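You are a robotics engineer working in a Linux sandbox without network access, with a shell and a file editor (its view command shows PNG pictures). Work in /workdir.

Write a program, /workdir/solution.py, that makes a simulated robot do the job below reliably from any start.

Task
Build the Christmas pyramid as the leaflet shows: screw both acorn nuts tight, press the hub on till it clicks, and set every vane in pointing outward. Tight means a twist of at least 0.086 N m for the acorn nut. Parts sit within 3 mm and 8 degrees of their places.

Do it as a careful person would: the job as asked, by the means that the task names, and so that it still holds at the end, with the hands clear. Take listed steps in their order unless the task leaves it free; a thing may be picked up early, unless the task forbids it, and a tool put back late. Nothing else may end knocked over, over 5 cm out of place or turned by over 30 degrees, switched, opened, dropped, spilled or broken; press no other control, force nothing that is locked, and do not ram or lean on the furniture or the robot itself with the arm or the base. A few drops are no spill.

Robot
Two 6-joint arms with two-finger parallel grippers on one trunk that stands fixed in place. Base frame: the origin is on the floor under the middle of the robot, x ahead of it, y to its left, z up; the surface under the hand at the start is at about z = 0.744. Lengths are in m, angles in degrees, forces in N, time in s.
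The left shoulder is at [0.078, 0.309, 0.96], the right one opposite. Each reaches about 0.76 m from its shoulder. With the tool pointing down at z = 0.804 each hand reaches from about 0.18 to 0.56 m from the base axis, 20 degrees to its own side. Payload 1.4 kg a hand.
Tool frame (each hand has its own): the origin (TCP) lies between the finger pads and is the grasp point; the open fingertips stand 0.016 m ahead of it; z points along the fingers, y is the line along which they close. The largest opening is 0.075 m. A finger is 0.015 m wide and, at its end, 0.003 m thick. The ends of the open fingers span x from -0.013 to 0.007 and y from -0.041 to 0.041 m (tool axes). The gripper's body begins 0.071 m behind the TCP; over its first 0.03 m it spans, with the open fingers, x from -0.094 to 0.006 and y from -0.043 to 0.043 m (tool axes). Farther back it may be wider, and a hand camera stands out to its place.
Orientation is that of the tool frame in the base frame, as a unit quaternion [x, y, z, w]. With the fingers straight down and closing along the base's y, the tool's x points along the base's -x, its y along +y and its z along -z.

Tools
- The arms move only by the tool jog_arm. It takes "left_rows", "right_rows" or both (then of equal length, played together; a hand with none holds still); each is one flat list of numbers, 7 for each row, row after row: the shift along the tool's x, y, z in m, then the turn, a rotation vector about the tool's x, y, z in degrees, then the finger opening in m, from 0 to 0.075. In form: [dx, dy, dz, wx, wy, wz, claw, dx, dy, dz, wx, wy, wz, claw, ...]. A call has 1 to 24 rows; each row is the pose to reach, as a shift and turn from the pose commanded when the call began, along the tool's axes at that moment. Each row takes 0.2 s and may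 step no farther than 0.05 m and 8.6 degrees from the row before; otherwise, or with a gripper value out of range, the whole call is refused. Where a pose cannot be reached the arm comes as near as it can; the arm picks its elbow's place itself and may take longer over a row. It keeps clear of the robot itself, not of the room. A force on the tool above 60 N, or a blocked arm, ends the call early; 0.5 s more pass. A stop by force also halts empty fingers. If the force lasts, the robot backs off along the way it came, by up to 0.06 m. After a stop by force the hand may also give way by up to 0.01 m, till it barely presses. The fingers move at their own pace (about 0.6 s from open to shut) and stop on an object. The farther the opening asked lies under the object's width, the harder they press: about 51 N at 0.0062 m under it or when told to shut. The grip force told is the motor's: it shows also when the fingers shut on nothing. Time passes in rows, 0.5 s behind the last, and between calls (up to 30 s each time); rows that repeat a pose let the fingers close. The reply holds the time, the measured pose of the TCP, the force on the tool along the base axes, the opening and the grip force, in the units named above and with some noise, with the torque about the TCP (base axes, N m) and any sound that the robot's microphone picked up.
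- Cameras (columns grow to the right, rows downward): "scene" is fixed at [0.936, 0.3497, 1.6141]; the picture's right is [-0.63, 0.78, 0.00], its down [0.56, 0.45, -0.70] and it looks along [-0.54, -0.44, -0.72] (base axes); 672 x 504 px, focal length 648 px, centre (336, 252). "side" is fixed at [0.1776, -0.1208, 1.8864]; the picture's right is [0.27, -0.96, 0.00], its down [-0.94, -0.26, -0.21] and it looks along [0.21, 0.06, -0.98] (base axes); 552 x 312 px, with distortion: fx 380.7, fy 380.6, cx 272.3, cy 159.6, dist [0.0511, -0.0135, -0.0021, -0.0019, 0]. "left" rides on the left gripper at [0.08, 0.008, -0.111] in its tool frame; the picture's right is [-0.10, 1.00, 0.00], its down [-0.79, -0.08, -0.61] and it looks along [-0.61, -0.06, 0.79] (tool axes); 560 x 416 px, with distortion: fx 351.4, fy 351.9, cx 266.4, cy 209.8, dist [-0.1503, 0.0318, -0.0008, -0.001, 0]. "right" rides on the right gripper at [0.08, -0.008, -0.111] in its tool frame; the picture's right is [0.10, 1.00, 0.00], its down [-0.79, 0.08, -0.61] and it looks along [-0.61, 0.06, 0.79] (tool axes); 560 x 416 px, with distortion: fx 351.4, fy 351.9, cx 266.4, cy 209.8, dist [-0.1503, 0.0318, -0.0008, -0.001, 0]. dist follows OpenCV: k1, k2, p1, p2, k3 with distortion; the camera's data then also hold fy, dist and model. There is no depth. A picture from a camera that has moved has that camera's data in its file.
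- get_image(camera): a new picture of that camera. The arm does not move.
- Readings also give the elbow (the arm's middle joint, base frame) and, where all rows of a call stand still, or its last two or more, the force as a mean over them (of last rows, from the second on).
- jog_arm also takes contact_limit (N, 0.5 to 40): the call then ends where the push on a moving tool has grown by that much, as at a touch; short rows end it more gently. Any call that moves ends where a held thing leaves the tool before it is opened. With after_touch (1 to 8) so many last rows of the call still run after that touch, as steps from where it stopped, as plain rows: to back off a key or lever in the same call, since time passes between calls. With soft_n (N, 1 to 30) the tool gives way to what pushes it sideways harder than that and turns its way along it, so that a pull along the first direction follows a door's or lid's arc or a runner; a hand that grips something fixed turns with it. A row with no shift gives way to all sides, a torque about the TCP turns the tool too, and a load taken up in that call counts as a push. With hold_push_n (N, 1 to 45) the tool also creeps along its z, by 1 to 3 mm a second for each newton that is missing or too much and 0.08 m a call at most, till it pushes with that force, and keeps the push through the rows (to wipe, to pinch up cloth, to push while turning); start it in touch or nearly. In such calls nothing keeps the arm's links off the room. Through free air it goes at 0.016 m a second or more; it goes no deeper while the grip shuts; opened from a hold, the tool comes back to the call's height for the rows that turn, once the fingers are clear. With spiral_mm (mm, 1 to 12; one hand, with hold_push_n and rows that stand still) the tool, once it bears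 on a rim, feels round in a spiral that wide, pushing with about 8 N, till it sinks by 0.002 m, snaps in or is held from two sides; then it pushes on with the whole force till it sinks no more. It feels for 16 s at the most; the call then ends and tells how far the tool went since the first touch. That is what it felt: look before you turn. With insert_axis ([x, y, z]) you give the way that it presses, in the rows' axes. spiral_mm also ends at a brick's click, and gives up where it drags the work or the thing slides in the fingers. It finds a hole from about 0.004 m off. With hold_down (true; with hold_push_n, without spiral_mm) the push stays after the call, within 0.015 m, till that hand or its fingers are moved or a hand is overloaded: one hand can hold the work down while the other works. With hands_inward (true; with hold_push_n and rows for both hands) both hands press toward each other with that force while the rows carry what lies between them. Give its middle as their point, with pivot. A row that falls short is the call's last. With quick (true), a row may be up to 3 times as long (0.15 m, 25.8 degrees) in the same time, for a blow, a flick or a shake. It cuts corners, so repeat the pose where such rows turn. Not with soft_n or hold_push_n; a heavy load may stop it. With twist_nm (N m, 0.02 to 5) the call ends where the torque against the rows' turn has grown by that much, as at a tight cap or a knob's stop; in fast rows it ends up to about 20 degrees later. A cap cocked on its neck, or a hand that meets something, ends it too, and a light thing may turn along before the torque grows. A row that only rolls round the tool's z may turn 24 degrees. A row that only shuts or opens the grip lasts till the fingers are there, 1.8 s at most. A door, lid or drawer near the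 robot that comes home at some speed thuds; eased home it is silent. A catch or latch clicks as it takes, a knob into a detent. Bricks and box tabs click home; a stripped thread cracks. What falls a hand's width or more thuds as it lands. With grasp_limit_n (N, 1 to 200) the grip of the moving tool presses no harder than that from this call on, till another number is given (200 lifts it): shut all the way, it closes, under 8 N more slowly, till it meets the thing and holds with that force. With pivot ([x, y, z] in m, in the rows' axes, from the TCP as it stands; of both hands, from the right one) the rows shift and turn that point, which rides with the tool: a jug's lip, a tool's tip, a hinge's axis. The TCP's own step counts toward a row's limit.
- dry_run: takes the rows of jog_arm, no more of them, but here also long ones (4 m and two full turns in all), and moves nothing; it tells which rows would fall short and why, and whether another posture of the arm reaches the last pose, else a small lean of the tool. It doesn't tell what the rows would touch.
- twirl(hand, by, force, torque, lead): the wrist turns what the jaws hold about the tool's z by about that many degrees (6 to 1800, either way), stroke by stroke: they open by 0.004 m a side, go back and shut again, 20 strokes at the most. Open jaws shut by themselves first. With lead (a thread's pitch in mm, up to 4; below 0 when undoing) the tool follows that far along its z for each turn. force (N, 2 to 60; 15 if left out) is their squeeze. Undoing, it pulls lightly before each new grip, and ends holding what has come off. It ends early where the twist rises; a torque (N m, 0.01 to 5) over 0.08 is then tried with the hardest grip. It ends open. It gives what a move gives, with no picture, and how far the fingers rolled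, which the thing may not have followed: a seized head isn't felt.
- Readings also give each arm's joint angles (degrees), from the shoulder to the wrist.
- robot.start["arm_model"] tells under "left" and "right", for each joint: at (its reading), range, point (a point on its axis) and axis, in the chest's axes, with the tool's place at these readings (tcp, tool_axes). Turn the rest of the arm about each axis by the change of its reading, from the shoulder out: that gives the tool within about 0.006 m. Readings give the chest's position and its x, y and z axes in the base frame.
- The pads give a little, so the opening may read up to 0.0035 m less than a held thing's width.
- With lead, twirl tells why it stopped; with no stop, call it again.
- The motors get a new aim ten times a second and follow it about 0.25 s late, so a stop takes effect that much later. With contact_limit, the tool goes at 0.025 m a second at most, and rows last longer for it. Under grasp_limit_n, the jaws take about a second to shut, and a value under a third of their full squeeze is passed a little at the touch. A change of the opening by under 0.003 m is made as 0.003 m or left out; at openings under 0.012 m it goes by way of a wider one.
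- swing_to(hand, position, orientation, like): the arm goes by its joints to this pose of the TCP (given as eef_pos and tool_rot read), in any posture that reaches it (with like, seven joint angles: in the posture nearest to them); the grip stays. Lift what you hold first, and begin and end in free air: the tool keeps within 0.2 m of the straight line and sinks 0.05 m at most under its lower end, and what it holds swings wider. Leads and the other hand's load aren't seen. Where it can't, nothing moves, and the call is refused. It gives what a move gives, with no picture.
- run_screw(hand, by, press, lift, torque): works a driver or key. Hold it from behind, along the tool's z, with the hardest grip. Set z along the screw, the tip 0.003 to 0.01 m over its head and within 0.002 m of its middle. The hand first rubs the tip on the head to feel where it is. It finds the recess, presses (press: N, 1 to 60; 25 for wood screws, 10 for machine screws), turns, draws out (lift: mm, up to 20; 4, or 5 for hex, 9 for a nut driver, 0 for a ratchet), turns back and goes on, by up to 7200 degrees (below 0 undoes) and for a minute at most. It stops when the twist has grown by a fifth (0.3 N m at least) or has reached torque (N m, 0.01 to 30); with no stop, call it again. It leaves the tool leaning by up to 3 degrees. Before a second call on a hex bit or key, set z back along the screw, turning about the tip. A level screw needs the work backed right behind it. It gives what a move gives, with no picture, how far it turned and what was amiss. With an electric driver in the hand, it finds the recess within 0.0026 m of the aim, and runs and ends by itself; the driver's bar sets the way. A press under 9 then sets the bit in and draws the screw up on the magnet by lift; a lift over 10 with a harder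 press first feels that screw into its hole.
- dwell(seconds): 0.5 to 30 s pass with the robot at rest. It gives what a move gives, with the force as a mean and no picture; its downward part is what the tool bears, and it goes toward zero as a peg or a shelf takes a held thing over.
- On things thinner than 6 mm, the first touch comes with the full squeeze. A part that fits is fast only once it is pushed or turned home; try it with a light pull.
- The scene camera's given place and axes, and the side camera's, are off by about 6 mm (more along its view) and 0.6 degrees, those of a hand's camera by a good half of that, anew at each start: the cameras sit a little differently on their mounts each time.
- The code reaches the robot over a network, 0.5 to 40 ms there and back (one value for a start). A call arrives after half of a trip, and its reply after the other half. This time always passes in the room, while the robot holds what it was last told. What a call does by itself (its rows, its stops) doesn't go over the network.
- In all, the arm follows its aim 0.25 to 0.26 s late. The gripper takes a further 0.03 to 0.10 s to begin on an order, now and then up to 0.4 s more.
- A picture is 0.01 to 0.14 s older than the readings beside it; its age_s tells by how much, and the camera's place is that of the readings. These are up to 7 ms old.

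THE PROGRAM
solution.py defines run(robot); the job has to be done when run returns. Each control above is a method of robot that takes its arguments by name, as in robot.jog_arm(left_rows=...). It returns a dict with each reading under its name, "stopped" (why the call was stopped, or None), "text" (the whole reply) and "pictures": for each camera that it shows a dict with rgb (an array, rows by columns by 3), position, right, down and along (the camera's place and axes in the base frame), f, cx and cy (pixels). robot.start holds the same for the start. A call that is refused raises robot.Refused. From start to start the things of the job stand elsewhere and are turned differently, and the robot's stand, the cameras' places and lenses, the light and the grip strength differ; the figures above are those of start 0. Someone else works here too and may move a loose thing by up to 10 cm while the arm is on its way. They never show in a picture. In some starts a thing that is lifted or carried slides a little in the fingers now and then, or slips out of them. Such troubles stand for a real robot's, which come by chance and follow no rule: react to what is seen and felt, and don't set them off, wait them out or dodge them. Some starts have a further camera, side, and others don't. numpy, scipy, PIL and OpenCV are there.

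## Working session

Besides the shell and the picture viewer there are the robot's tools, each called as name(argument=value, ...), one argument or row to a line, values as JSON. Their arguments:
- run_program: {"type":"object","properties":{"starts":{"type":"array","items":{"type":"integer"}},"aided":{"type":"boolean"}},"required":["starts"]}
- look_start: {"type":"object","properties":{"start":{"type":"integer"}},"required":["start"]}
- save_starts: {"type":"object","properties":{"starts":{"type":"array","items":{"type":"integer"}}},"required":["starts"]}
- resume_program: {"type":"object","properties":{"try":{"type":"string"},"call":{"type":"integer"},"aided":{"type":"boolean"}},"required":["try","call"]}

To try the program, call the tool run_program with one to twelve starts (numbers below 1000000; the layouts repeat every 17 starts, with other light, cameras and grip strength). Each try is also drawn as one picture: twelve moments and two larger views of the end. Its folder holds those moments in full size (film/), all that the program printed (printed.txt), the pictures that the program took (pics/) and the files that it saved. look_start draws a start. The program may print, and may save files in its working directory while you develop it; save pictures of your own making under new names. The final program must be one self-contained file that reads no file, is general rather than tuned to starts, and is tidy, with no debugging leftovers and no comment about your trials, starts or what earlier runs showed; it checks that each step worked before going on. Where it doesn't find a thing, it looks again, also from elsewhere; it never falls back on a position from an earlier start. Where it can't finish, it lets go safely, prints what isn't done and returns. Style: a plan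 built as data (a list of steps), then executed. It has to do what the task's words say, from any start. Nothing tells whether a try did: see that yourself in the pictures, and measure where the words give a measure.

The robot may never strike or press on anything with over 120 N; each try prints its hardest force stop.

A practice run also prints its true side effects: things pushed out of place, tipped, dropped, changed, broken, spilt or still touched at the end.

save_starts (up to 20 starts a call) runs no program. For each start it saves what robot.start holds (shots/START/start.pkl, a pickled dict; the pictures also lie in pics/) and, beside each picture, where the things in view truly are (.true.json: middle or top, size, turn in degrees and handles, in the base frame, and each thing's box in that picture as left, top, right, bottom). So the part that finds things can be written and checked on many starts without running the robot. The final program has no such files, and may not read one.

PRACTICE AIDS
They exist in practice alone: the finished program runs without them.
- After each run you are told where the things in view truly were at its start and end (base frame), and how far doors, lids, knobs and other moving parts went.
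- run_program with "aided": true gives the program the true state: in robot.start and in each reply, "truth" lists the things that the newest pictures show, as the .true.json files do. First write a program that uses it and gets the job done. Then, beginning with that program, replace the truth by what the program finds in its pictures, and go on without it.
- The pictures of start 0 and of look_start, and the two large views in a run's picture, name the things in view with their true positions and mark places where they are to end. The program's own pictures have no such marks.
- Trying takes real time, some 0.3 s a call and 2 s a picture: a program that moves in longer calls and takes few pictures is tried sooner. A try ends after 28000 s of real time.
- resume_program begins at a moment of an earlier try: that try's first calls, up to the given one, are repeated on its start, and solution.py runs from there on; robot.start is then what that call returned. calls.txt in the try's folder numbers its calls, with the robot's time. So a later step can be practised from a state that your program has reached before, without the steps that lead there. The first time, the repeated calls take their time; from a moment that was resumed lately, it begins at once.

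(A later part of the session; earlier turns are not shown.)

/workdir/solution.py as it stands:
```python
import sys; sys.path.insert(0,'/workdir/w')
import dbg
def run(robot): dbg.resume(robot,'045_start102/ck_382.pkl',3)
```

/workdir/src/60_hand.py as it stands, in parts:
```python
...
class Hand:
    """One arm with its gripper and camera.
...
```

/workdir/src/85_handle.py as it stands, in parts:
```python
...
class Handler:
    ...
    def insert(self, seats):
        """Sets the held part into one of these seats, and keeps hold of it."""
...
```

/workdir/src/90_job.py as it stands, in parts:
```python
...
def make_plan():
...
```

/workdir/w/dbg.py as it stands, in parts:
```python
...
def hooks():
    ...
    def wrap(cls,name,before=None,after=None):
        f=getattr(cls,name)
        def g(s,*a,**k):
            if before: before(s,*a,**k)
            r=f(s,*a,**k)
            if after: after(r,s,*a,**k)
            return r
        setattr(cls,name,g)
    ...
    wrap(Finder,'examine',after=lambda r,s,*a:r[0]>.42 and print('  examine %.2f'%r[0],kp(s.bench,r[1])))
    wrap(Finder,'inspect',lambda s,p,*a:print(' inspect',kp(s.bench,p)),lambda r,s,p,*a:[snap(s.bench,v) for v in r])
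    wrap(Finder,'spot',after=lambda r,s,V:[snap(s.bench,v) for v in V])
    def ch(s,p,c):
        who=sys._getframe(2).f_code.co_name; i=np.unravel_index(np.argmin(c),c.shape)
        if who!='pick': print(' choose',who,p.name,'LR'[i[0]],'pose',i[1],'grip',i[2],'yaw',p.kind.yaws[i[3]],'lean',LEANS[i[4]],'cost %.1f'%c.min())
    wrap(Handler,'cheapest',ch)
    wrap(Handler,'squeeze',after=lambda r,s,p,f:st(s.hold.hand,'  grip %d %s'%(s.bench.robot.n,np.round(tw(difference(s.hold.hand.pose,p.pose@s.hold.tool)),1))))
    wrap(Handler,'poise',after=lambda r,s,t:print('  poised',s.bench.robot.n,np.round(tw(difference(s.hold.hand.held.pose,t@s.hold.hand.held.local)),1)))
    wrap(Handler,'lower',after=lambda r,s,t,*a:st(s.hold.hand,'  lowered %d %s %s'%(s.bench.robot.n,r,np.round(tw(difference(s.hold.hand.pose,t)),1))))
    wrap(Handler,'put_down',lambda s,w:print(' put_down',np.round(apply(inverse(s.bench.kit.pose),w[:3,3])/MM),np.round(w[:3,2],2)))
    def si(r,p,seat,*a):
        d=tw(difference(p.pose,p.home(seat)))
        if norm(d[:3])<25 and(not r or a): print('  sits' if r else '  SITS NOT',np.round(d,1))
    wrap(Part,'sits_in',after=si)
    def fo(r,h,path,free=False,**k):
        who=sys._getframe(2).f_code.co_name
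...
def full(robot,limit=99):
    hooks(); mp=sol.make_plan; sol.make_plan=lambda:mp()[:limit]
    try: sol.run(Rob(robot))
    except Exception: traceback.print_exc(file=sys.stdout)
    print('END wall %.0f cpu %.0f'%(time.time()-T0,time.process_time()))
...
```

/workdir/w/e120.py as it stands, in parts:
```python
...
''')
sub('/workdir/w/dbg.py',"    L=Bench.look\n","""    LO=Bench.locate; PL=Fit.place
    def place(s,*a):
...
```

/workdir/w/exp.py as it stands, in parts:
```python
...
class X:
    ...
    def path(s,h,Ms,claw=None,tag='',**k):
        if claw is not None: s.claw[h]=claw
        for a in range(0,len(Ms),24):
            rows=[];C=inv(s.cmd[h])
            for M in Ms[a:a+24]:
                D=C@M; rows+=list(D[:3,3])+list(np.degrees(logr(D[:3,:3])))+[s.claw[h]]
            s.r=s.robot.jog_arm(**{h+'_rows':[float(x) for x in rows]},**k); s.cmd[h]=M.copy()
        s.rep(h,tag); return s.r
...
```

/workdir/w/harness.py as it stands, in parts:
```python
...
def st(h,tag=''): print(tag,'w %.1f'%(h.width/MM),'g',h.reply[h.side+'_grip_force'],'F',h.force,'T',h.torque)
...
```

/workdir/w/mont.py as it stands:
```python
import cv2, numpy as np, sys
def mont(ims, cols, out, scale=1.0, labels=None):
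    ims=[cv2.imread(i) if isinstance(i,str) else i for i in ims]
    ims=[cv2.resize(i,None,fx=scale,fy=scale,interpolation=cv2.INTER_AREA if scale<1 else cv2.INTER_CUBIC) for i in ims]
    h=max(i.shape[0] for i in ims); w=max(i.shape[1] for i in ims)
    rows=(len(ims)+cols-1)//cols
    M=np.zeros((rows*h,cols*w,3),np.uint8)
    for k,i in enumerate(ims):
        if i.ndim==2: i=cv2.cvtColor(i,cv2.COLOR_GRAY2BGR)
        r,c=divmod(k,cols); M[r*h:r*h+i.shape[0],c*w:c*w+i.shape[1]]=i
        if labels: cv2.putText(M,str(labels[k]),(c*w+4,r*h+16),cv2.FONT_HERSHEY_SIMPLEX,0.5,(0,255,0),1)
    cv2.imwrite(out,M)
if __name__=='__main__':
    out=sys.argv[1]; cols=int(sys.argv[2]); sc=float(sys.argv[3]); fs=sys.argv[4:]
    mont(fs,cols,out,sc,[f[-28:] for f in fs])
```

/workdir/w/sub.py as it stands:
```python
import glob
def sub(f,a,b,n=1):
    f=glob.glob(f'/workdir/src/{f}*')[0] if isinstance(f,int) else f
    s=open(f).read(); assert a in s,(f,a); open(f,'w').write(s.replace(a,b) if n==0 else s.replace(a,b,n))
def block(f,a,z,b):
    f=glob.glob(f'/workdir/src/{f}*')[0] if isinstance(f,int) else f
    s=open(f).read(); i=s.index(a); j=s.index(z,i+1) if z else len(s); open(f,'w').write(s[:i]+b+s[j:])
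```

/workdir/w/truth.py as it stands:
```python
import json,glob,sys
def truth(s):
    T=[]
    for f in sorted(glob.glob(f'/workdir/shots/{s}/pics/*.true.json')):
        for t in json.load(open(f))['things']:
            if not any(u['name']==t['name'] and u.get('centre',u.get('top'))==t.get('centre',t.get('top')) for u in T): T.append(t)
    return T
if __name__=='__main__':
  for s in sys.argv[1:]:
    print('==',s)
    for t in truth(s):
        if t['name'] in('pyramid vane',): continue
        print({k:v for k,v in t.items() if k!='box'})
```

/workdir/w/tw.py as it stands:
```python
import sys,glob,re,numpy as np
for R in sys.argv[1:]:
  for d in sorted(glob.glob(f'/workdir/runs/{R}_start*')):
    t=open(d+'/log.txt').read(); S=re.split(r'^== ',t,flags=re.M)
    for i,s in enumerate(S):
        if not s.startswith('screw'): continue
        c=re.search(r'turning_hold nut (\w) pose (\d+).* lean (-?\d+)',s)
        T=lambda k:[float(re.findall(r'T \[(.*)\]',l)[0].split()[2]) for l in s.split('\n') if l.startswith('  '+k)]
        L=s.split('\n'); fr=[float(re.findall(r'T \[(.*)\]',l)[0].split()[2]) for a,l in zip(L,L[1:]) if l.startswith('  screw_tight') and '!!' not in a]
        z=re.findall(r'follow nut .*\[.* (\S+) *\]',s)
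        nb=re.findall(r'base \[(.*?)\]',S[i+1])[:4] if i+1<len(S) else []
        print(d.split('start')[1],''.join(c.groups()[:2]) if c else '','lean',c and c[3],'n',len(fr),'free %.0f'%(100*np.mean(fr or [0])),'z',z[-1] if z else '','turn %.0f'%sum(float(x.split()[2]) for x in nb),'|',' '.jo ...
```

```bash
cd /workdir && python w/tw.py 046; grep "twist" runs/046_start102/log.txt | sed -E 's/ +/ /g' | awk 'NR<=12 || NR%4==0' | cut -c1-100 | head -30; grep "^set in\|^screw\|undone\|!!.*heard" runs/046_start102/log.txt
```

```text
102 R13 lean 0 n 10 free 4 z 134.2 turn 0 | 5 13 13 10 11 12 17 17 23 6 10
102 R13 lean 7 n 10 free 4 z 134.5 turn 0 | 10 12 11 8 14 11 14 18 23 6 10
 twist 470 j6 -81.7 w 21.6 g 32.4 F [-2.8 -0.8 2.5] T [ 0.07 -0.04 0.05]
 twist 471 j6 -80.2 w 21.6 g 32.3 F [ 1.6 -0.3 2. ] T [0.03 0. 0.13]
 twist 472 j6 -78.0 w 21.6 g 32.3 F [-1.8 0.2 4.4] T [0.04 0.01 0.13]
 twist 473 j6 -76.7 w 21.6 g 32.8 F [-2.2 -1.6 4.1] T [0.01 0.02 0.1 ]
 twist 474 j6 -75.0 w 21.6 g 33.0 F [-0.9 -1.6 6.1] T [0.06 0. 0.11]
 twist 475 j6 -73.1 w 21.6 g 32.0 F [-0.3 -0.5 6. ] T [0. 0.04 0.12]
 twist 476 j6 -71.3 w 21.6 g 32.4 F [-1.5 -1.2 7.6] T [0. 0. 0.17]
 twist 477 j6 -69.7 w 21.6 g 32.8 F [-0.3 0.2 8.9] T [-0.02 0.06 0.17]
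 twist 478 j6 -68.0 w 21.6 g 32.4 F [-2.6 -1.1 8.6] T [-0.04 0. 0.23]
 twist 479 j6 -68.6 w 21.6 g 32.7 F [-0.3 0.4 2.7] T [0.05 0. 0.06]
 twist 607 j6 -91.2 w 21.6 g 32.4 F [-1.3 -0.8 1.2] T [0.01 0. 0.1 ]
 twist 608 j6 -89.2 w 21.6 g 32.7 F [-2.5 -2.5 3.1] T [ 0.07 -0.04 0.12]
 twist 612 j6 -82.1 w 21.6 g 31.9 F [-0.6 0.1 5. ] T [ 0. -0.02 0.11]
 twist 616 j6 -77.1 w 21.6 g 32.2 F [-1.9 -1.1 1.5] T [ 0.02 -0.03 0.06]
undone []
```

```bash
cd /workdir && cat src/*.py > solution.py && python -m pyflakes solution.py 2>&1 | head; python -c "import solution; print(len(solution.make_plan()))"; grep -n "open(\|pickle\|print(" solution.py; wc solution.py; cp solution.py bak/solution_v1.py; cp -r src bak/src_v1
```

```text
python3.13: No module named pyflakes
24
2407:                print(f"{step.action} {step.name}: {trouble}")
2660:        print(f"Stopped: {trouble}.")
2663:    print("Not done: " + ", ".join(undone) if undone else "The pyramid is built.")
  2663  16942 141914 solution.py
```

run_program(
  starts=[112,113,114,115,116,117,118,119,120,123,125,128],
)

```text
start 112: the program ran to its end; ended at 2225 s after 1036 calls; force stops 0; side effects: none; picture: runs/047_start112/film.png
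truly, at the start (base frame, m): carousel with spindle middle [0.552, 0.218, 0.827], turned -60.0 degrees; turned angel middle [0.361, 0.332, 0.773], turned 67.0 degrees; turned spruce middle [0.513, 0.321, 0.773], turned -73.0 degrees; turned pillar middle [0.573, 0.318, 0.822], turned -90.0 degrees; turned pillar middle [0.573, 0.378, 0.822], turned -90.0 degrees; cross beam middle [0.321, 0.02, 0.762], turned -90.0 degrees; pyramid vane middle [0.53, -0.162, 0.775], turned 0.0 degrees; pyramid vane middle [0.529, -0.242, 0.775], turned 0.0 degrees; pyramid vane middle [0.529, -0.322, 0.775], turned 0.0 degrees; pyramid vane middle [0.38, -0.16, 0.775], turned 0.0 degrees; pyramid vane middle [0.379, -0.24, 0.775], turned 0.0 degrees; pyramid vane middle [0.379, -0.32, 0.775], turned 0.0 degrees; wax tea light middle [0.317, 0.155, 0.757], turned 86.0 degrees; wax tea light middle [0.306, 0.281, 0.757], turned -28.0 degrees; wax tea light middle [0.402, 0.411, 0.757], turned 94.0 degrees; wax tea light middle [0.348, 0.38, 0.757], turned -90.0 degrees
truly, at the end (base frame, m): carousel with spindle middle [0.48, 0.019, 0.848], turned 149.0 degrees; turned angel middle [0.464, -0.007, 0.797], turned 60.0 degrees; turned spruce middle [0.496, 0.046, 0.797], turned 139.0 degrees; turned pillar middle [0.479, -0.055, 0.826], turned 176.0 degrees; turned pillar middle [0.48, 0.093, 0.826], turned -94.0 degrees; cross beam middle [0.48, 0.019, 0.884], turned -90.0 degrees; pyramid vane middle [0.468, -0.045, 0.935], turned -101.0 degrees; pyramid vane middle [0.529, -0.023, 0.935], turned -41.0 degrees; pyramid vane middle [0.418, -0.002, 0.935], turned -161.0 degrees; pyramid vane middle [0.492, 0.084, 0.935], turned 79.0 degrees; pyramid vane middle [0.43, 0.062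, 0.935], turned 139.0 degrees; pyramid vane middle [0.541, 0.041, 0.935], turned 19.0 degrees; wax tea light middle [0.544, -0.033, 0.769], turned 75.0 degrees; wax tea light middle [0.545, 0.07, 0.769], turned 58.0 degrees; wax tea light middle [0.415, 0.07, 0.769], turned 114.0 degrees; wax tea light middle [0.414, -0.032, 0.769], turned -125.0 degrees
set in tea light: the tea light slipped out of the fingers
set in nut: the nut is not between the fingers
set in nut: the nut is not between the fingers
set in nut: the nut is not between the fingers
set in nut: the nut is not between the fingers
set in nut: the nut is not between the fingers
The pyramid is built.

start 113: the program ran to its end; ended at 1858 s after 670 calls; force stops 0; side effects: py light2 broken; py light3 broken; picture: runs/047_start113/film.png
truly, at the start (base frame, m): carousel with spindle middle [0.474, 0.152, 0.84], turned -11.0 degrees; turned angel middle [0.359, 0.311, 0.785], turned -35.0 degrees; turned spruce middle [0.453, 0.38, 0.786], turned -97.0 degrees; turned pillar middle [0.504, 0.277, 0.834], turned -94.0 degrees; turned pillar middle [0.508, 0.336, 0.834], turned -94.0 degrees; cross beam middle [0.232, -0.003, 0.774], turned -94.0 degrees; pyramid vane middle [0.428, -0.199, 0.787], turned -4.0 degrees; pyramid vane middle [0.422, -0.279, 0.787], turned -4.0 degrees; pyramid vane middle [0.416, -0.359, 0.787], turned -4.0 degrees; pyramid vane middle [0.279, -0.188, 0.787], turned -4.0 degrees; pyramid vane middle [0.273, -0.267, 0.787], turned -4.0 degrees; pyramid vane middle [0.267, -0.347, 0.787], turned -4.0 degrees; wax tea light middle [0.243, 0.126, 0.769], turned 136.0 degrees; wax tea light middle [0.273, 0.214, 0.769], turned -94.0 degrees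; wax tea light middle [0.269, 0.308, 0.769], turned -141.0 degrees; wax tea light middle [0.341, 0.397, 0.766], turned -48.0 degrees
truly, at the end (base frame, m): carousel with spindle middle [0.391, -0.015, 0.861], turned -59.0 degrees; turned angel middle [0.365, -0.031, 0.809], turned 180.0 degrees; turned spruce middle [0.418, 0.0, 0.81], turned -145.0 degrees; turned pillar middle [0.504, 0.277, 0.834], turned -94.0 degrees; turned pillar middle [0.508, 0.336, 0.834], turned -94.0 degrees; cross beam middle [0.232, -0.003, 0.774], turned -94.0 degrees; pyramid vane middle [0.428, -0.199, 0.787], turned -4.0 degrees; pyramid vane middle [0.422, -0.279, 0.787], turned -4.0 degrees; pyramid vane middle [0.416, -0.359, 0.787], turned -4.0 degrees; pyramid vane middle [0.279, -0.188, 0.787], turned -4.0 degrees; pyramid vane middle [0.273, -0.267, 0.787], turned -4.0 degrees; pyramid vane middle [0.267, -0.347, 0.787], turned -4.0 degrees; wax tea light middle [0.453, -0.072, 0.781], turned 139.0 degrees; wax tea light middle [0.461, 0.03, 0.781], turned 4.0 degrees; wax tea light middle [0.324, -0.06, 0.781], turned 178.0 degrees; wax tea light middle [0.339, 0.433, 0.757], turned 147.0 degrees
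set in carousel: the carousel is not where it was
set in tea light: the tea light is not between the fingers
set in tea light: the tea light is not where it was
set in tea light: the tea light does not go in
set in tea light: the tea light is not between the fingers
set in tea light: the tea light is not between the fingers
set in tea light: the tea light is not between the fingers
set in tea light: the tea light is not between the fingers
set in tea light: the tea light is not between the fingers
set in tea light: the tea light cannot be taken where it lies
set in tea light: the tea light cannot be taken where it lies
set in tea light: the tea light cannot be taken where it lies
set in tea light: the tea light cannot be taken where it lies
set in tea light: the tea light cannot be taken where it lies
set in tea light: the tea light cannot be taken where it lies
set in tea light: the tea light cannot be taken where it lies
set in tea light: the tea light cannot be taken where it lies
set in tea light: the tea light cannot be taken where it lies
Not done: set in tea light, set in pillar, set in pillar, check pyramid, set in beam, set in nut, screw tight nut, set in nut, screw tight nut, set in hub, press home hub, set in vane, set in vane, set in vane, set in vane, set in vane, set in vane, check pyramid

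start 114: the program ran to its end; ended at 1819 s after 841 calls; force stops 0; side effects: none; picture: runs/047_start114/film.png
truly, at the start (base frame, m): carousel with spindle middle [0.437, 0.206, 0.833], turned -58.0 degrees; turned angel middle [0.462, 0.469, 0.752], turned -180.0 degrees; turned spruce middle [0.344, 0.397, 0.778], turned -125.0 degrees; turned pillar middle [0.454, 0.306, 0.827], turned -88.0 degrees; turned pillar middle [0.452, 0.366, 0.827], turned -88.0 degrees; cross beam middle [0.215, -0.002, 0.767], turned -88.0 degrees; pyramid vane middle [0.432, -0.175, 0.78], turned 2.0 degrees; pyramid vane middle [0.435, -0.255, 0.78], turned 2.0 degrees; pyramid vane middle [0.437, -0.335, 0.78], turned 2.0 degrees; pyramid vane middle [0.282, -0.18, 0.78], turned 2.0 degrees; pyramid vane middle [0.285, -0.26, 0.78], turned 2.0 degrees; pyramid vane middle [0.288, -0.34, 0.78], turned 2.0 degrees; wax tea light middle [0.283, 0.255, 0.762], turned -177.0 degrees; wax tea light middle [0.232, 0.219, 0.762], turned -88.0 degrees; wax tea light middle [0.229, 0.288, 0.762], turned -88.0 degrees; wax tea light middle [0.246, 0.388, 0.762], turned 94.0 degrees
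truly, at the end (base frame, m): carousel with spindle middle [0.374, 0.003, 0.854], turned -179.0 degrees; turned angel middle [0.374, 0.035, 0.802], turned 69.0 degrees; turned spruce middle [0.376, -0.027, 0.802], turned 151.0 degrees; turned pillar middle [0.376, -0.07, 0.831], turned 179.0 degrees; turned pillar middle [0.372, 0.077, 0.831], turned -91.0 degrees; cross beam middle [0.374, 0.003, 0.889], turned -88.0 degrees; pyramid vane middle [0.414, 0.056, 0.94], turned 53.0 degrees; pyramid vane middle [0.349, 0.064, 0.94], turned 113.0 degrees; pyramid vane middle [0.439, -0.005, 0.941], turned -7.0 degrees; pyramid vane middle [0.335, -0.049, 0.94], turned -127.0 degrees; pyramid vane middle [0.4, -0.057, 0.94], turned -67.0 degrees; pyramid vane middle [0.309, 0.012, 0.94], turned 173.0 degrees; wax tea light middle [0.311, -0.05, 0.774], turned 151.0 degrees; wax tea light middle [0.441, -0.045, 0.774], turned 6.0 degrees; wax tea light middle [0.438, 0.057, 0.774], turned -16.0 degrees; wax tea light middle [0.308, 0.052, 0.774], turned 112.0 degrees
The pyramid is built.

start 115: the program ran to its end; ended at 1985 s after 902 calls; force stops 0; side effects: py light2 broken; py light3 broken; picture: runs/047_start115/film.png
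truly, at the start (base frame, m): carousel with spindle middle [0.539, 0.122, 0.832], turned 91.0 degrees; turned angel middle [0.377, 0.259, 0.778], turned 55.0 degrees; turned spruce middle [0.43, 0.252, 0.778], turned 178.0 degrees; turned pillar middle [0.56, 0.195, 0.827], turned -93.0 degrees; turned pillar middle [0.563, 0.255, 0.827], turned -93.0 degrees; cross beam middle [0.295, -0.091, 0.767], turned -93.0 degrees; pyramid vane middle [0.496, -0.282, 0.78], turned -3.0 degrees; pyramid vane middle [0.491, -0.362, 0.78], turned -3.0 degrees; pyramid vane middle [0.487, -0.442, 0.78], turned -3.0 degrees; pyramid vane middle [0.346, -0.274, 0.78], turned -3.0 degrees; pyramid vane middle [0.342, -0.354, 0.78], turned -3.0 degrees; pyramid vane middle [0.337, -0.434, 0.78], turned -3.0 degrees; wax tea light middle [0.327, 0.057, 0.762], turned -93.0 degrees; wax tea light middle [0.315, 0.254, 0.762], turned -76.0 degrees; wax tea light middle [0.531, 0.316, 0.75], turned 89.0 degrees; wax tea light middle [0.356, 0.322, 0.756], turned 46.0 degrees
truly, at the end (base frame, m): carousel with spindle middle [0.454, -0.1, 0.853], turned -120.0 degrees; turned angel middle [0.427, -0.084, 0.802], turned -92.0 degrees; turned spruce middle [0.481, -0.115, 0.802], turned 108.0 degrees; turned pillar middle [0.45, -0.173, 0.831], turned -97.0 degrees; turned pillar middle [0.458, -0.026, 0.831], turned -93.0 degrees; cross beam middle [0.454, -0.1, 0.889], turned -94.0 degrees; pyramid vane middle [0.457, -0.034, 0.94], turned 88.0 degrees; pyramid vane middle [0.512, -0.069, 0.94], turned 28.0 degrees; pyramid vane middle [0.399, -0.065, 0.939], turned 148.0 degrees; pyramid vane middle [0.509, -0.135, 0.94], turned -32.0 degrees; pyramid vane middle [0.396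, -0.13, 0.94], turned -152.0 degrees; pyramid vane middle [0.451, -0.165, 0.94], turned -92.0 degrees; wax tea light middle [0.516, -0.155, 0.774], turned -137.0 degrees; wax tea light middle [0.522, -0.052, 0.774], turned -30.0 degrees; wax tea light middle [0.393, -0.045, 0.774], turned 54.0 degrees; wax tea light middle [0.386, -0.148, 0.774], turned -37.0 degrees
set in tea light: the tea light is not between the fingers
set in tea light: the tea light is not between the fingers
set in tea light: the tea light is not between the fingers
The pyramid is built.

start 116: the program ran to its end; ended at 2073 s after 905 calls; force stops 0; side effects: none; picture: runs/047_start116/film.png
truly, at the start (base frame, m): carousel with spindle middle [0.457, 0.132, 0.831], turned -65.0 degrees; turned angel middle [0.43, 0.233, 0.777], turned 52.0 degrees; turned spruce middle [0.377, 0.389, 0.75], turned -18.0 degrees; turned pillar middle [0.485, 0.23, 0.825], turned -95.0 degrees; turned pillar middle [0.49, 0.29, 0.825], turned -95.0 degrees; cross beam middle [0.212, -0.048, 0.765], turned -95.0 degrees; pyramid vane middle [0.407, -0.245, 0.778], turned -5.0 degrees; pyramid vane middle [0.4, -0.325, 0.778], turned -5.0 degrees; pyramid vane middle [0.393, -0.404, 0.778], turned -5.0 degrees; pyramid vane middle [0.257, -0.232, 0.778], turned -5.0 degrees; pyramid vane middle [0.251, -0.312, 0.778], turned -5.0 degrees; pyramid vane middle [0.244, -0.392, 0.778], turned -5.0 degrees; wax tea light middle [0.215, 0.086, 0.76], turned -45.0 degrees; wax tea light middle [0.284, 0.192, 0.76], turned -65.0 degrees; wax tea light middle [0.289, 0.289, 0.76], turned 89.0 degrees; wax tea light middle [0.289, 0.358, 0.756], turned 59.0 degrees
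truly, at the end (base frame, m): carousel with spindle middle [0.373, -0.062, 0.852], turned -12.0 degrees; turned angel middle [0.367, -0.092, 0.801], turned 110.0 degrees; turned spruce middle [0.379, -0.032, 0.801], turned -57.0 degrees; turned pillar middle [0.365, -0.135, 0.829], turned -99.0 degrees; turned pillar middle [0.381, 0.012, 0.829], turned -99.0 degrees; cross beam middle [0.373, -0.062, 0.887], turned -96.0 degrees; pyramid vane middle [0.416, -0.013, 0.938], turned 48.0 degrees; pyramid vane middle [0.352, 0.0, 0.938], turned 108.0 degrees; pyramid vane middle [0.309, -0.049, 0.938], turned 168.0 degrees; pyramid vane middle [0.329, -0.11, 0.938], turned -132.0 degrees; pyramid vane middle [0.393, -0.124, 0.938], turned -72.0 degrees; pyramid vane middle [0.437, -0.075, 0.938], turned -12.0 degrees; wax tea light middle [0.432, -0.119, 0.772], turned -42.0 degrees; wax tea light middle [0.443, -0.018, 0.772], turned 15.0 degrees; wax tea light middle [0.303, -0.106, 0.772], turned 99.0 degrees; wax tea light middle [0.313, -0.004, 0.772], turned 22.0 degrees
set in nut: the nut is not between the fingers
set in nut: the nut is not between the fingers
set in nut: the nut is not between the fingers
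The pyramid is built.

start 117: the program ran to its end; ended at 2023 s after 993 calls; force stops 0; side effects: none; picture: runs/047_start117/film.png
truly, at the start (base frame, m): carousel with spindle middle [0.535, 0.201, 0.826], turned -56.0 degrees; turned angel middle [0.445, 0.31, 0.771], turned -26.0 degrees; turned spruce middle [0.362, 0.324, 0.772], turned 13.0 degrees; turned pillar middle [0.548, 0.302, 0.82], turned -86.0 degrees; turned pillar middle [0.543, 0.362, 0.82], turned -86.0 degrees; cross beam middle [0.32, -0.015, 0.76], turned -86.0 degrees; pyramid vane middle [0.543, -0.18, 0.773], turned 4.0 degrees; pyramid vane middle [0.549, -0.259, 0.773], turned 4.0 degrees; pyramid vane middle [0.554, -0.339, 0.773], turned 4.0 degrees; pyramid vane middle [0.393, -0.19, 0.773], turned 4.0 degrees; pyramid vane middle [0.399, -0.27, 0.773], turned 4.0 degrees; pyramid vane middle [0.405, -0.35, 0.773], turned 4.0 degrees; wax tea light middle [0.273, 0.221, 0.751], turned -69.0 degrees; wax tea light middle [0.347, 0.253, 0.755], turned 43.0 degrees; wax tea light middle [0.477, 0.407, 0.751], turned -170.0 degrees; wax tea light middle [0.306, 0.377, 0.755], turned 52.0 degrees
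truly, at the end (base frame, m): carousel with spindle middle [0.481, -0.005, 0.847], turned 15.0 degrees; turned angel middle [0.472, 0.025, 0.795], turned 53.0 degrees; turned spruce middle [0.488, -0.035, 0.796], turned 29.0 degrees; turned pillar middle [0.487, -0.079, 0.824], turned -88.0 degrees; turned pillar middle [0.475, 0.069, 0.824], turned -89.0 degrees; cross beam middle [0.481, -0.005, 0.882], turned -86.0 degrees; pyramid vane middle [0.472, 0.06, 0.933], turned 98.0 degrees; pyramid vane middle [0.42, 0.02, 0.933], turned 158.0 degrees; pyramid vane middle [0.429, -0.045, 0.933], turned -142.0 degrees; pyramid vane middle [0.541, -0.03, 0.933], turned -22.0 degrees; pyramid vane middle [0.533, 0.035, 0.933], turned 38.0 degrees; pyramid vane middle [0.489, -0.07, 0.933], turned -82.0 degrees; wax tea light middle [0.549, -0.051, 0.767], turned 174.0 degrees; wax tea light middle [0.541, 0.051, 0.767], turned -37.0 degrees; wax tea light middle [0.412, 0.04, 0.767], turned 133.0 degrees; wax tea light middle [0.42, -0.062, 0.767], turned -155.0 degrees
set in carousel: the carousel is not where it was
set in spruce: the spruce slipped out of the fingers
The pyramid is built.

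start 118: the program ran to its end; ended at 2084 s after 957 calls; force stops 0; side effects: none; picture: runs/047_start118/film.png
truly, at the start (base frame, m): carousel with spindle middle [0.494, 0.185, 0.827], turned -67.0 degrees; turned angel middle [0.464, 0.428, 0.746], turned 133.0 degrees; turned spruce middle [0.461, 0.327, 0.773], turned 113.0 degrees; turned pillar middle [0.525, 0.282, 0.821], turned -97.0 degrees; turned pillar middle [0.532, 0.342, 0.821], turned -97.0 degrees; cross beam middle [0.243, 0.014, 0.761], turned -97.0 degrees; pyramid vane middle [0.43, -0.19, 0.774], turned -7.0 degrees; pyramid vane middle [0.421, -0.269, 0.774], turned -7.0 degrees; pyramid vane middle [0.411, -0.349, 0.774], turned -7.0 degrees; pyramid vane middle [0.281, -0.172, 0.774], turned -7.0 degrees; pyramid vane middle [0.272, -0.252, 0.774], turned -7.0 degrees; pyramid vane middle [0.262, -0.331, 0.774], turned -7.0 degrees; wax tea light middle [0.227, 0.149, 0.752], turned 76.0 degrees; wax tea light middle [0.283, 0.252, 0.756], turned 33.0 degrees; wax tea light middle [0.31, 0.309, 0.756], turned 76.0 degrees; wax tea light middle [0.338, 0.381, 0.756], turned 82.0 degrees
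truly, at the end (base frame, m): carousel with spindle middle [0.406, -0.006, 0.848], turned -31.0 degrees; turned angel middle [0.421, 0.021, 0.797], turned 39.0 degrees; turned spruce middle [0.39, -0.032, 0.797], turned -53.0 degrees; turned pillar middle [0.394, -0.078, 0.825], turned -102.0 degrees; turned pillar middle [0.417, 0.068, 0.825], turned -101.0 degrees; cross beam middle [0.406, -0.006, 0.883], turned -99.0 degrees; pyramid vane middle [0.383, 0.056, 0.934], turned 111.0 degrees; pyramid vane middle [0.447, 0.045, 0.934], turned 51.0 degrees; pyramid vane middle [0.341, 0.005, 0.934], turned 171.0 degrees; pyramid vane middle [0.47, -0.016, 0.934], turned -9.0 degrees; pyramid vane middle [0.364, -0.056, 0.934], turned -129.0 degrees; pyramid vane middle [0.429, -0.067, 0.934], turned -69.0 degrees; wax tea light middle [0.477, 0.036, 0.768], turned 144.0 degrees; wax tea light middle [0.462, -0.065, 0.768], turned -113.0 degrees; wax tea light middle [0.334, -0.046, 0.768], turned 41.0 degrees; wax tea light middle [0.349, 0.055, 0.768], turned 100.0 degrees
set in tea light: the tea light does not go in
set in beam: the beam slipped out of the fingers
set in nut: the nut slipped out of the fingers
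The pyramid is built.

start 119: the program ran to its end; ended at 1789 s after 817 calls; force stops 0; side effects: none; picture: runs/047_start119/film.png
truly, at the start (base frame, m): carousel with spindle middle [0.526, 0.007, 0.835], turned -171.0 degrees; turned angel middle [0.485, 0.249, 0.769], turned -110.0 degrees; turned spruce middle [0.336, 0.182, 0.781], turned 5.0 degrees; turned pillar middle [0.557, 0.122, 0.829], turned -96.0 degrees; turned pillar middle [0.563, 0.182, 0.829], turned -96.0 degrees; cross beam middle [0.28, -0.152, 0.769], turned -96.0 degrees; pyramid vane middle [0.472, -0.351, 0.782], turned -6.0 degrees; pyramid vane middle [0.464, -0.431, 0.782], turned -6.0 degrees; pyramid vane middle [0.456, -0.511, 0.782], turned -6.0 degrees; pyramid vane middle [0.322, -0.337, 0.782], turned -6.0 degrees; pyramid vane middle [0.314, -0.416, 0.782], turned -6.0 degrees; pyramid vane middle [0.307, -0.496, 0.782], turned -6.0 degrees; wax tea light middle [0.341, 0.044, 0.764], turned 177.0 degrees; wax tea light middle [0.269, 0.069, 0.76], turned -146.0 degrees; wax tea light middle [0.332, 0.135, 0.764], turned -96.0 degrees; wax tea light middle [0.336, 0.26, 0.759], turned -126.0 degrees
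truly, at the end (base frame, m): carousel with spindle middle [0.435, -0.166, 0.856], turned -69.0 degrees; turned angel middle [0.406, -0.177, 0.805], turned -7.0 degrees; turned spruce middle [0.464, -0.155, 0.805], turned 154.0 degrees; turned pillar middle [0.427, -0.24, 0.833], turned -99.0 degrees; turned pillar middle [0.444, -0.092, 0.833], turned -100.0 degrees; cross beam middle [0.436, -0.167, 0.891], turned 84.0 degrees; pyramid vane middle [0.379, -0.132, 0.942], turned 148.0 degrees; pyramid vane middle [0.491, -0.201, 0.942], turned -32.0 degrees; pyramid vane middle [0.433, -0.232, 0.942], turned -92.0 degrees; pyramid vane middle [0.493, -0.135, 0.942], turned 28.0 degrees; pyramid vane middle [0.437, -0.101, 0.942], turned 88.0 degrees; pyramid vane middle [0.378, -0.197, 0.942], turned -152.0 degrees; wax tea light middle [0.506, -0.122, 0.776], turned 173.0 degrees; wax tea light middle [0.495, -0.224, 0.776], turned 140.0 degrees; wax tea light middle [0.365, -0.21, 0.776], turned -127.0 degrees; wax tea light middle [0.376, -0.109, 0.776], turned 159.0 degrees
The pyramid is built.

start 120: the program ran to its end; ended at 1948 s after 961 calls; force stops 0; side effects: none; picture: runs/047_start120/film.png
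truly, at the start (base frame, m): carousel with spindle middle [0.505, 0.116, 0.828], turned -57.0 degrees; turned angel middle [0.36, 0.215, 0.773], turned 146.0 degrees; turned spruce middle [0.533, 0.384, 0.746], turned 14.0 degrees; turned pillar middle [0.52, 0.217, 0.822], turned -87.0 degrees; turned pillar middle [0.517, 0.277, 0.822], turned -87.0 degrees; cross beam middle [0.286, -0.095, 0.762], turned -87.0 degrees; pyramid vane middle [0.506, -0.265, 0.775], turned 3.0 degrees; pyramid vane middle [0.509, -0.344, 0.775], turned 3.0 degrees; pyramid vane middle [0.513, -0.424, 0.775], turned 3.0 degrees; pyramid vane middle [0.356, -0.272, 0.775], turned 3.0 degrees; pyramid vane middle [0.36, -0.352, 0.775], turned 3.0 degrees; pyramid vane middle [0.364, -0.432, 0.775], turned 3.0 degrees; wax tea light middle [0.303, 0.056, 0.757], turned -87.0 degrees; wax tea light middle [0.251, 0.303, 0.757], turned 43.0 degrees; wax tea light middle [0.284, 0.226, 0.757], turned 105.0 degrees; wax tea light middle [0.396, 0.319, 0.753], turned 1.0 degrees
truly, at the end (base frame, m): carousel with spindle middle [0.445, -0.087, 0.849], turned 44.0 degrees; turned angel middle [0.466, -0.109, 0.797], turned -106.0 degrees; turned spruce middle [0.423, -0.064, 0.797], turned -168.0 degrees; turned pillar middle [0.448, -0.161, 0.826], turned -91.0 degrees; turned pillar middle [0.442, -0.013, 0.826], turned -90.0 degrees; cross beam middle [0.446, -0.087, 0.884], turned 92.0 degrees; pyramid vane middle [0.447, -0.022, 0.935], turned 89.0 degrees; pyramid vane middle [0.502, -0.055, 0.935], turned 29.0 degrees; pyramid vane middle [0.389, -0.053, 0.935], turned 149.0 degrees; pyramid vane middle [0.501, -0.121, 0.935], turned -31.0 degrees; pyramid vane middle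 [0.388, -0.118, 0.935], turned -151.0 degrees; pyramid vane middle [0.443, -0.152, 0.935], turned -91.0 degrees; wax tea light middle [0.513, -0.135, 0.769], turned -127.0 degrees; wax tea light middle [0.382, -0.141, 0.769], turned -125.0 degrees; wax tea light middle [0.509, -0.033, 0.769], turned -160.0 degrees; wax tea light middle [0.378, -0.039, 0.769], turned 126.0 degrees
The pyramid is built.

start 123: the program ran to its end; ended at 1827 s after 870 calls; force stops 0; side effects: none; picture: runs/047_start123/film.png
truly, at the start (base frame, m): carousel with spindle middle [0.574, 0.069, 0.833], turned -76.0 degrees; turned angel middle [0.535, 0.187, 0.778], turned -119.0 degrees; turned spruce middle [0.564, 0.237, 0.779], turned -79.0 degrees; turned pillar middle [0.601, 0.181, 0.827], turned -91.0 degrees; turned pillar middle [0.602, 0.241, 0.827], turned -91.0 degrees; cross beam middle [0.346, -0.113, 0.767], turned -91.0 degrees; pyramid vane middle [0.552, -0.298, 0.78], turned -1.0 degrees; pyramid vane middle [0.55, -0.378, 0.78], turned -1.0 degrees; pyramid vane middle [0.549, -0.458, 0.78], turned -1.0 degrees; pyramid vane middle [0.402, -0.294, 0.78], turned -1.0 degrees; pyramid vane middle [0.4, -0.374, 0.78], turned -1.0 degrees; pyramid vane middle [0.399, -0.454, 0.78], turned -1.0 degrees; wax tea light middle [0.339, 0.043, 0.762], turned -13.0 degrees; wax tea light middle [0.296, 0.116, 0.75], turned 0.0 degrees; wax tea light middle [0.421, 0.225, 0.762], turned 128.0 degrees; wax tea light middle [0.411, 0.308, 0.75], turned -100.0 degrees
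truly, at the end (base frame, m): carousel with spindle middle [0.505, -0.116, 0.854], turned -150.0 degrees; turned angel middle [0.521, -0.143, 0.802], turned 113.0 degrees; turned spruce middle [0.49, -0.089, 0.803], turned -138.0 degrees; turned pillar middle [0.503, -0.19, 0.831], turned -95.0 degrees; turned pillar middle [0.506, -0.042, 0.831], turned -95.0 degrees; cross beam middle [0.504, -0.116, 0.889], turned 89.0 degrees; pyramid vane middle [0.479, -0.056, 0.94], turned 114.0 degrees; pyramid vane middle [0.544, -0.063, 0.94], turned 54.0 degrees; pyramid vane middle [0.57, -0.123, 0.94], turned -6.0 degrees; pyramid vane middle [0.466, -0.169, 0.94], turned -126.0 degrees; pyramid vane middle [0.532, -0.176, 0.94], turned -66.0 degrees; pyramid vane middle [0.44, -0.109, 0.94], turned 174.0 degrees; wax tea light middle [0.571, -0.067, 0.774], turned 25.0 degrees; wax tea light middle [0.569, -0.169, 0.774], turned 117.0 degrees; wax tea light middle [0.438, -0.167, 0.774], turned 132.0 degrees; wax tea light middle [0.44, -0.064, 0.774], turned -108.0 degrees
The pyramid is built.

start 125: the program ran to its end; ended at 2062 s after 997 calls; force stops 0; side effects: none; picture: runs/047_start125/film.png
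truly, at the start (base frame, m): carousel with spindle middle [0.622, 0.17, 0.835], turned -66.0 degrees; turned angel middle [0.599, 0.422, 0.754], turned 173.0 degrees; turned spruce middle [0.5, 0.375, 0.781], turned 133.0 degrees; turned pillar middle [0.653, 0.267, 0.83], turned -96.0 degrees; turned pillar middle [0.66, 0.326, 0.83], turned -96.0 degrees; cross beam middle [0.372, -0.004, 0.77], turned -96.0 degrees; pyramid vane middle [0.561, -0.206, 0.782], turned -6.0 degrees; pyramid vane middle [0.552, -0.285, 0.782], turned -6.0 degrees; pyramid vane middle [0.543, -0.365, 0.782], turned -6.0 degrees; pyramid vane middle [0.412, -0.189, 0.782], turned -6.0 degrees; pyramid vane middle [0.403, -0.269, 0.782], turned -6.0 degrees; pyramid vane middle [0.394, -0.348, 0.782], turned -6.0 degrees; wax tea light middle [0.377, 0.13, 0.765], turned 150.0 degrees; wax tea light middle [0.42, 0.212, 0.765], turned -96.0 degrees; wax tea light middle [0.428, 0.282, 0.765], turned -96.0 degrees; wax tea light middle [0.54, 0.314, 0.765], turned -150.0 degrees
truly, at the end (base frame, m): carousel with spindle middle [0.527, -0.023, 0.856], turned 59.0 degrees; turned angel middle [0.501, -0.007, 0.805], turned 163.0 degrees; turned spruce middle [0.554, -0.038, 0.805], turned -17.0 degrees; turned pillar middle [0.519, -0.096, 0.834], turned -99.0 degrees; turned pillar middle [0.535, 0.051, 0.834], turned -98.0 degrees; cross beam middle [0.527, -0.022, 0.892], turned -96.0 degrees; pyramid vane middle [0.476, 0.017, 0.942], turned 142.0 degrees; pyramid vane middle [0.467, -0.047, 0.942], turned -158.0 degrees; pyramid vane middle [0.518, -0.088, 0.942], turned -98.0 degrees; pyramid vane middle [0.537, 0.042, 0.942], turned 82.0 degrees; pyramid vane middle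 [0.579, -0.063, 0.942], turned -38.0 degrees; pyramid vane middle [0.588, 0.002, 0.942], turned 22.0 degrees; wax tea light middle [0.587, -0.081, 0.777], turned 123.0 degrees; wax tea light middle [0.598, 0.021, 0.777], turned -71.0 degrees; wax tea light middle [0.457, -0.066, 0.777], turned -164.0 degrees; wax tea light middle [0.468, 0.035, 0.777], turned 160.0 degrees
set in vane: the vane cannot be set down as it is held
The pyramid is built.

start 128: the program ran to its end; ended at 2077 s after 948 calls; force stops 0; side effects: none; picture: runs/047_start128/film.png
truly, at the start (base frame, m): carousel with spindle middle [0.633, 0.006, 0.838], turned -64.0 degrees; turned angel middle [0.501, 0.255, 0.757], turned -174.0 degrees; turned spruce middle [0.569, 0.206, 0.784], turned 94.0 degrees; turned pillar middle [0.66, 0.104, 0.833], turned -94.0 degrees; turned pillar middle [0.664, 0.164, 0.833], turned -94.0 degrees; cross beam middle [0.39, -0.178, 0.773], turned -94.0 degrees; pyramid vane middle [0.587, -0.372, 0.785], turned -4.0 degrees; pyramid vane middle [0.581, -0.452, 0.785], turned -4.0 degrees; pyramid vane middle [0.575, -0.532, 0.785], turned -4.0 degrees; pyramid vane middle [0.437, -0.361, 0.785], turned -4.0 degrees; pyramid vane middle [0.432, -0.441, 0.785], turned -4.0 degrees; pyramid vane middle [0.426, -0.521, 0.785], turned -4.0 degrees; wax tea light middle [0.425, -0.03, 0.768], turned -94.0 degrees; wax tea light middle [0.43, 0.04, 0.768], turned -94.0 degrees; wax tea light middle [0.435, 0.11, 0.768], turned -94.0 degrees; wax tea light middle [0.433, 0.204, 0.768], turned 79.0 degrees
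truly, at the end (base frame, m): carousel with spindle middle [0.545, -0.189, 0.859], turned -163.0 degrees; turned angel middle [0.536, -0.159, 0.808], turned 119.0 degrees; turned spruce middle [0.554, -0.219, 0.808], turned -20.0 degrees; turned pillar middle [0.536, -0.262, 0.837], turned -100.0 degrees; turned pillar middle [0.555, -0.116, 0.837], turned -97.0 degrees; cross beam middle [0.545, -0.189, 0.895], turned 83.0 degrees; pyramid vane middle [0.525, -0.127, 0.945], turned 108.0 degrees; pyramid vane middle [0.589, -0.141, 0.945], turned 48.0 degrees; pyramid vane middle [0.609, -0.203, 0.945], turned -12.0 degrees; pyramid vane middle [0.502, -0.238, 0.945], turned -132.0 degrees; pyramid vane middle [0.566, -0.252, 0.947], turned -72.0 degrees; pyramid vane middle [0.481, -0.176, 0.945], turned 168.0 degrees; wax tea light middle [0.603, -0.248, 0.78], turned -146.0 degrees; wax tea light middle [0.616, -0.147, 0.78], turned 162.0 degrees; wax tea light middle [0.474, -0.231, 0.78], turned -141.0 degrees; wax tea light middle [0.487, -0.13, 0.78], turned 76.0 degrees
check pyramid: a vane is not seen in its seat
set in vane: the vane cannot be taken where it lies
set in vane: the vane cannot be taken where it lies
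set in vane: the vane cannot be taken where it lies
set in vane: the vane cannot be taken where it lies
set in vane: the vane cannot be taken where it lies
set in vane: the vane cannot be taken where it lies
set in vane: the vane cannot be taken where it lies
set in vane: the vane cannot be taken where it lies
set in vane: the vane cannot be taken where it lies
set in vane: the vane cannot be taken where it lies
set in vane: the vane cannot be taken where it lies
set in vane: the vane cannot be taken where it lies
set in vane: the vane cannot be taken where it lies
set in vane: the vane cannot be taken where it lies
Not done: set in vane, check pyramid
```

```bash
cd /workdir && ls runs/047_start115/pics | grep png | sed -n 30,75p | tr '\n' ' '; echo; awk '{d=$2-p; p=$2; if($1>=185&&$1<=262) printf "%s:%s%.1f ",$1,substr($4,1,1),d}' runs/047_start115/calls.txt; grep -h "grip [0-9].* w 3[0-9]" runs/045_start1*/log.txt | sed -E 's/.* w ([0-9.]+) g ([-0-9.]+).*/\1:\2/' | tr '\n' ' '
```

```text
111_right.png 112_left.png 117_right.png 118_left.png 121_right.png 122_left.png 129_right.png 138_right.png 144_left.png 154_right.png 155_left.png 163_right.png 164_left.png 167_right.png 168_left.png 174_right.png 183_left.png 184_right.png 194_left.png 195_right.png 198_left.png 199_right.png 204_left.png 213_right.png 214_left.png 225_right.png 226_left.png 229_right.png 230_left.png 234_left.png 243_left.png 245_left.png 248_left.png 255_left.png 257_left.png 261_left.png 263_left.png 265_left.png 267_left.png 269_left.png 271_left.png 274_left.png 276_left.png 279_left.png 282_left.png 286_left.png 
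185:j5.2 186:j1.6 187:g0.0 188:g0.3 189:j1.5 190:j1.8 191:g0.0 192:g0.3 193:j5.4 194:j5.5 195:j2.7 196:g0.0 197:j2.4 198:j1.3 199:j2.6 200:j1.1 201:j1.8 202:j5.4 203:j1.2 204:g0.0 205:j5.0 206:g0.1 207:j12.6 208:g0.0 209:j3.1 210:j1.4 211:j1.9 212:j1.1 213:j1.8 214:j4.0 215:g0.1 216:j4.9 217:g0.0 218:j13.7 219:j1.2 220:g0.0 221:j3.0 222:g0.0 223:j3.3 224:g0.1 225:j2.3 226:g0.1 227:j7.0 228:g0.0 229:j4.9 230:g0.0 231:j11.4 232:g0.1 233:j4.3 234:g0.0 235:j11.7 236:j3.9 237:g0.1 238:j5.7 239:j1.1 240:g0.1 241:j12.3 242:j3.1 243:g0.0 244:j5.0 245:g0.0 246:j12.1 247:j1.5 248:g0.0 249:j5.1 250:g0.0 251:j9.9 252:g0.0 253:j2.6 254:j1.3 255:j2.0 256:j1.1 257:j1.8 258:j5.4 259:j0.9 260:g0.0 261:j5.1 262:g0.0 37.0:7.1 37.4:4.2 37.2:7.4 37.2:7.4 37.0:7.5 37.5:4.2 37.2:3.4 37.0:6.5 37.2:5.4 37.2:6.4 37.2:6.3 37.2:6.6 36.7:7.6 37.4:3.3 36.7:6.9 37.4:3.4 37.0:6.2 37.2:6.4 37.2:6.4 37.0:7.7 37.0:7.3 37.0:7.3 37.0:6.8 37.0:7.7 36.9:23.3 37.6:3.7 37.4:4.1 37.0:6.1 36.3:4.9 36.8:8.8 37.5:3.5 36.8:6.1 36.0:5.6 35.4:5.0 35.7:5.1 36.6:6.0 37.4:3.4 37.0:6.3 36.7:5.4 37.3:4.0 37.3:3.2 37.0:7.3 37.1:6.6 37.1:6.2 37.0:7.0 37.0:6.7 36.9:7.0 37.2:3.0 37.2:7.0 37.2:7.7 
```

```bash
cd /workdir && python - <<'EOF'
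import sys; sys.path.insert(0,'w')
from sub import *
sub('/workdir/w/dbg.py',"    wrap(Handler,'poise',","""    wrap(Hand,'jaws',after=lambda r,h,o,f=None:f and sys._getframe(3).f_code.co_name!='screw_tight' and sys._getframe(4).f_code.co_name!='screw_tight' and st(h,'  jaws %d'%h.robot.n))
    wrap(Handler,'poise',""")
EOF
cat > solution.py <<'EOF'
import sys; sys.path.insert(0,'/workdir/w')
import dbg
from harness import *
def run(robot):
    S=Hand.send
    def send(s,c,**k):
        t=s.reply['t']; r=S(s,c,**k)
        if s.opening<1e-3 or s.reply[s.side+'_grip_force']>2: print('   >',s.robot.n,sys._getframe(1).f_code.co_name,len(c),'w %.1f'%(s.width/MM),'G',s.reply[s.side+'_grip_force'],'F',s.force,k)
        return r
    Hand.send=send
    Job.ATTEMPTS=4
    dbg.full(robot,7)
EOF
grep -h -B3 -A3 "w 36.9 g 23.3" runs/045_start1*/log.txt | cut -c1-130
```

```text
  still_there tea light q 0.29 40 [-0.5  0.5  1.  -0.  -0.6  0.1]
  look 165 r q 0.91 [ 2.2 -0.2 -0.6 -0.1  0.1 -0.2] base [0. 0. 0.]  DOUBT tea light
  pick tea light q 0.83 131 [ 0.3  0.3 -0.2 -0.  -0.1 -0. ]
  grip 168 [-1.1 -2.  -1.5 -0.5  0.1  0. ] w 36.9 g 23.3 F [1.3 2.6 0.8] T [-0.03  0.05  0.02]
  watch 174 2 angle 51 dist 401
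  look 175 l q 0.81 [-1.2 -0.4  1.  -0.   0.   0. ] base [-0.2 -0.4  0. ] 
  look 176 r q 0.75 [-2.  -0.5 -0.5 -0.   0.   0.1] base [-0.2 -0.3  0.3] 
```

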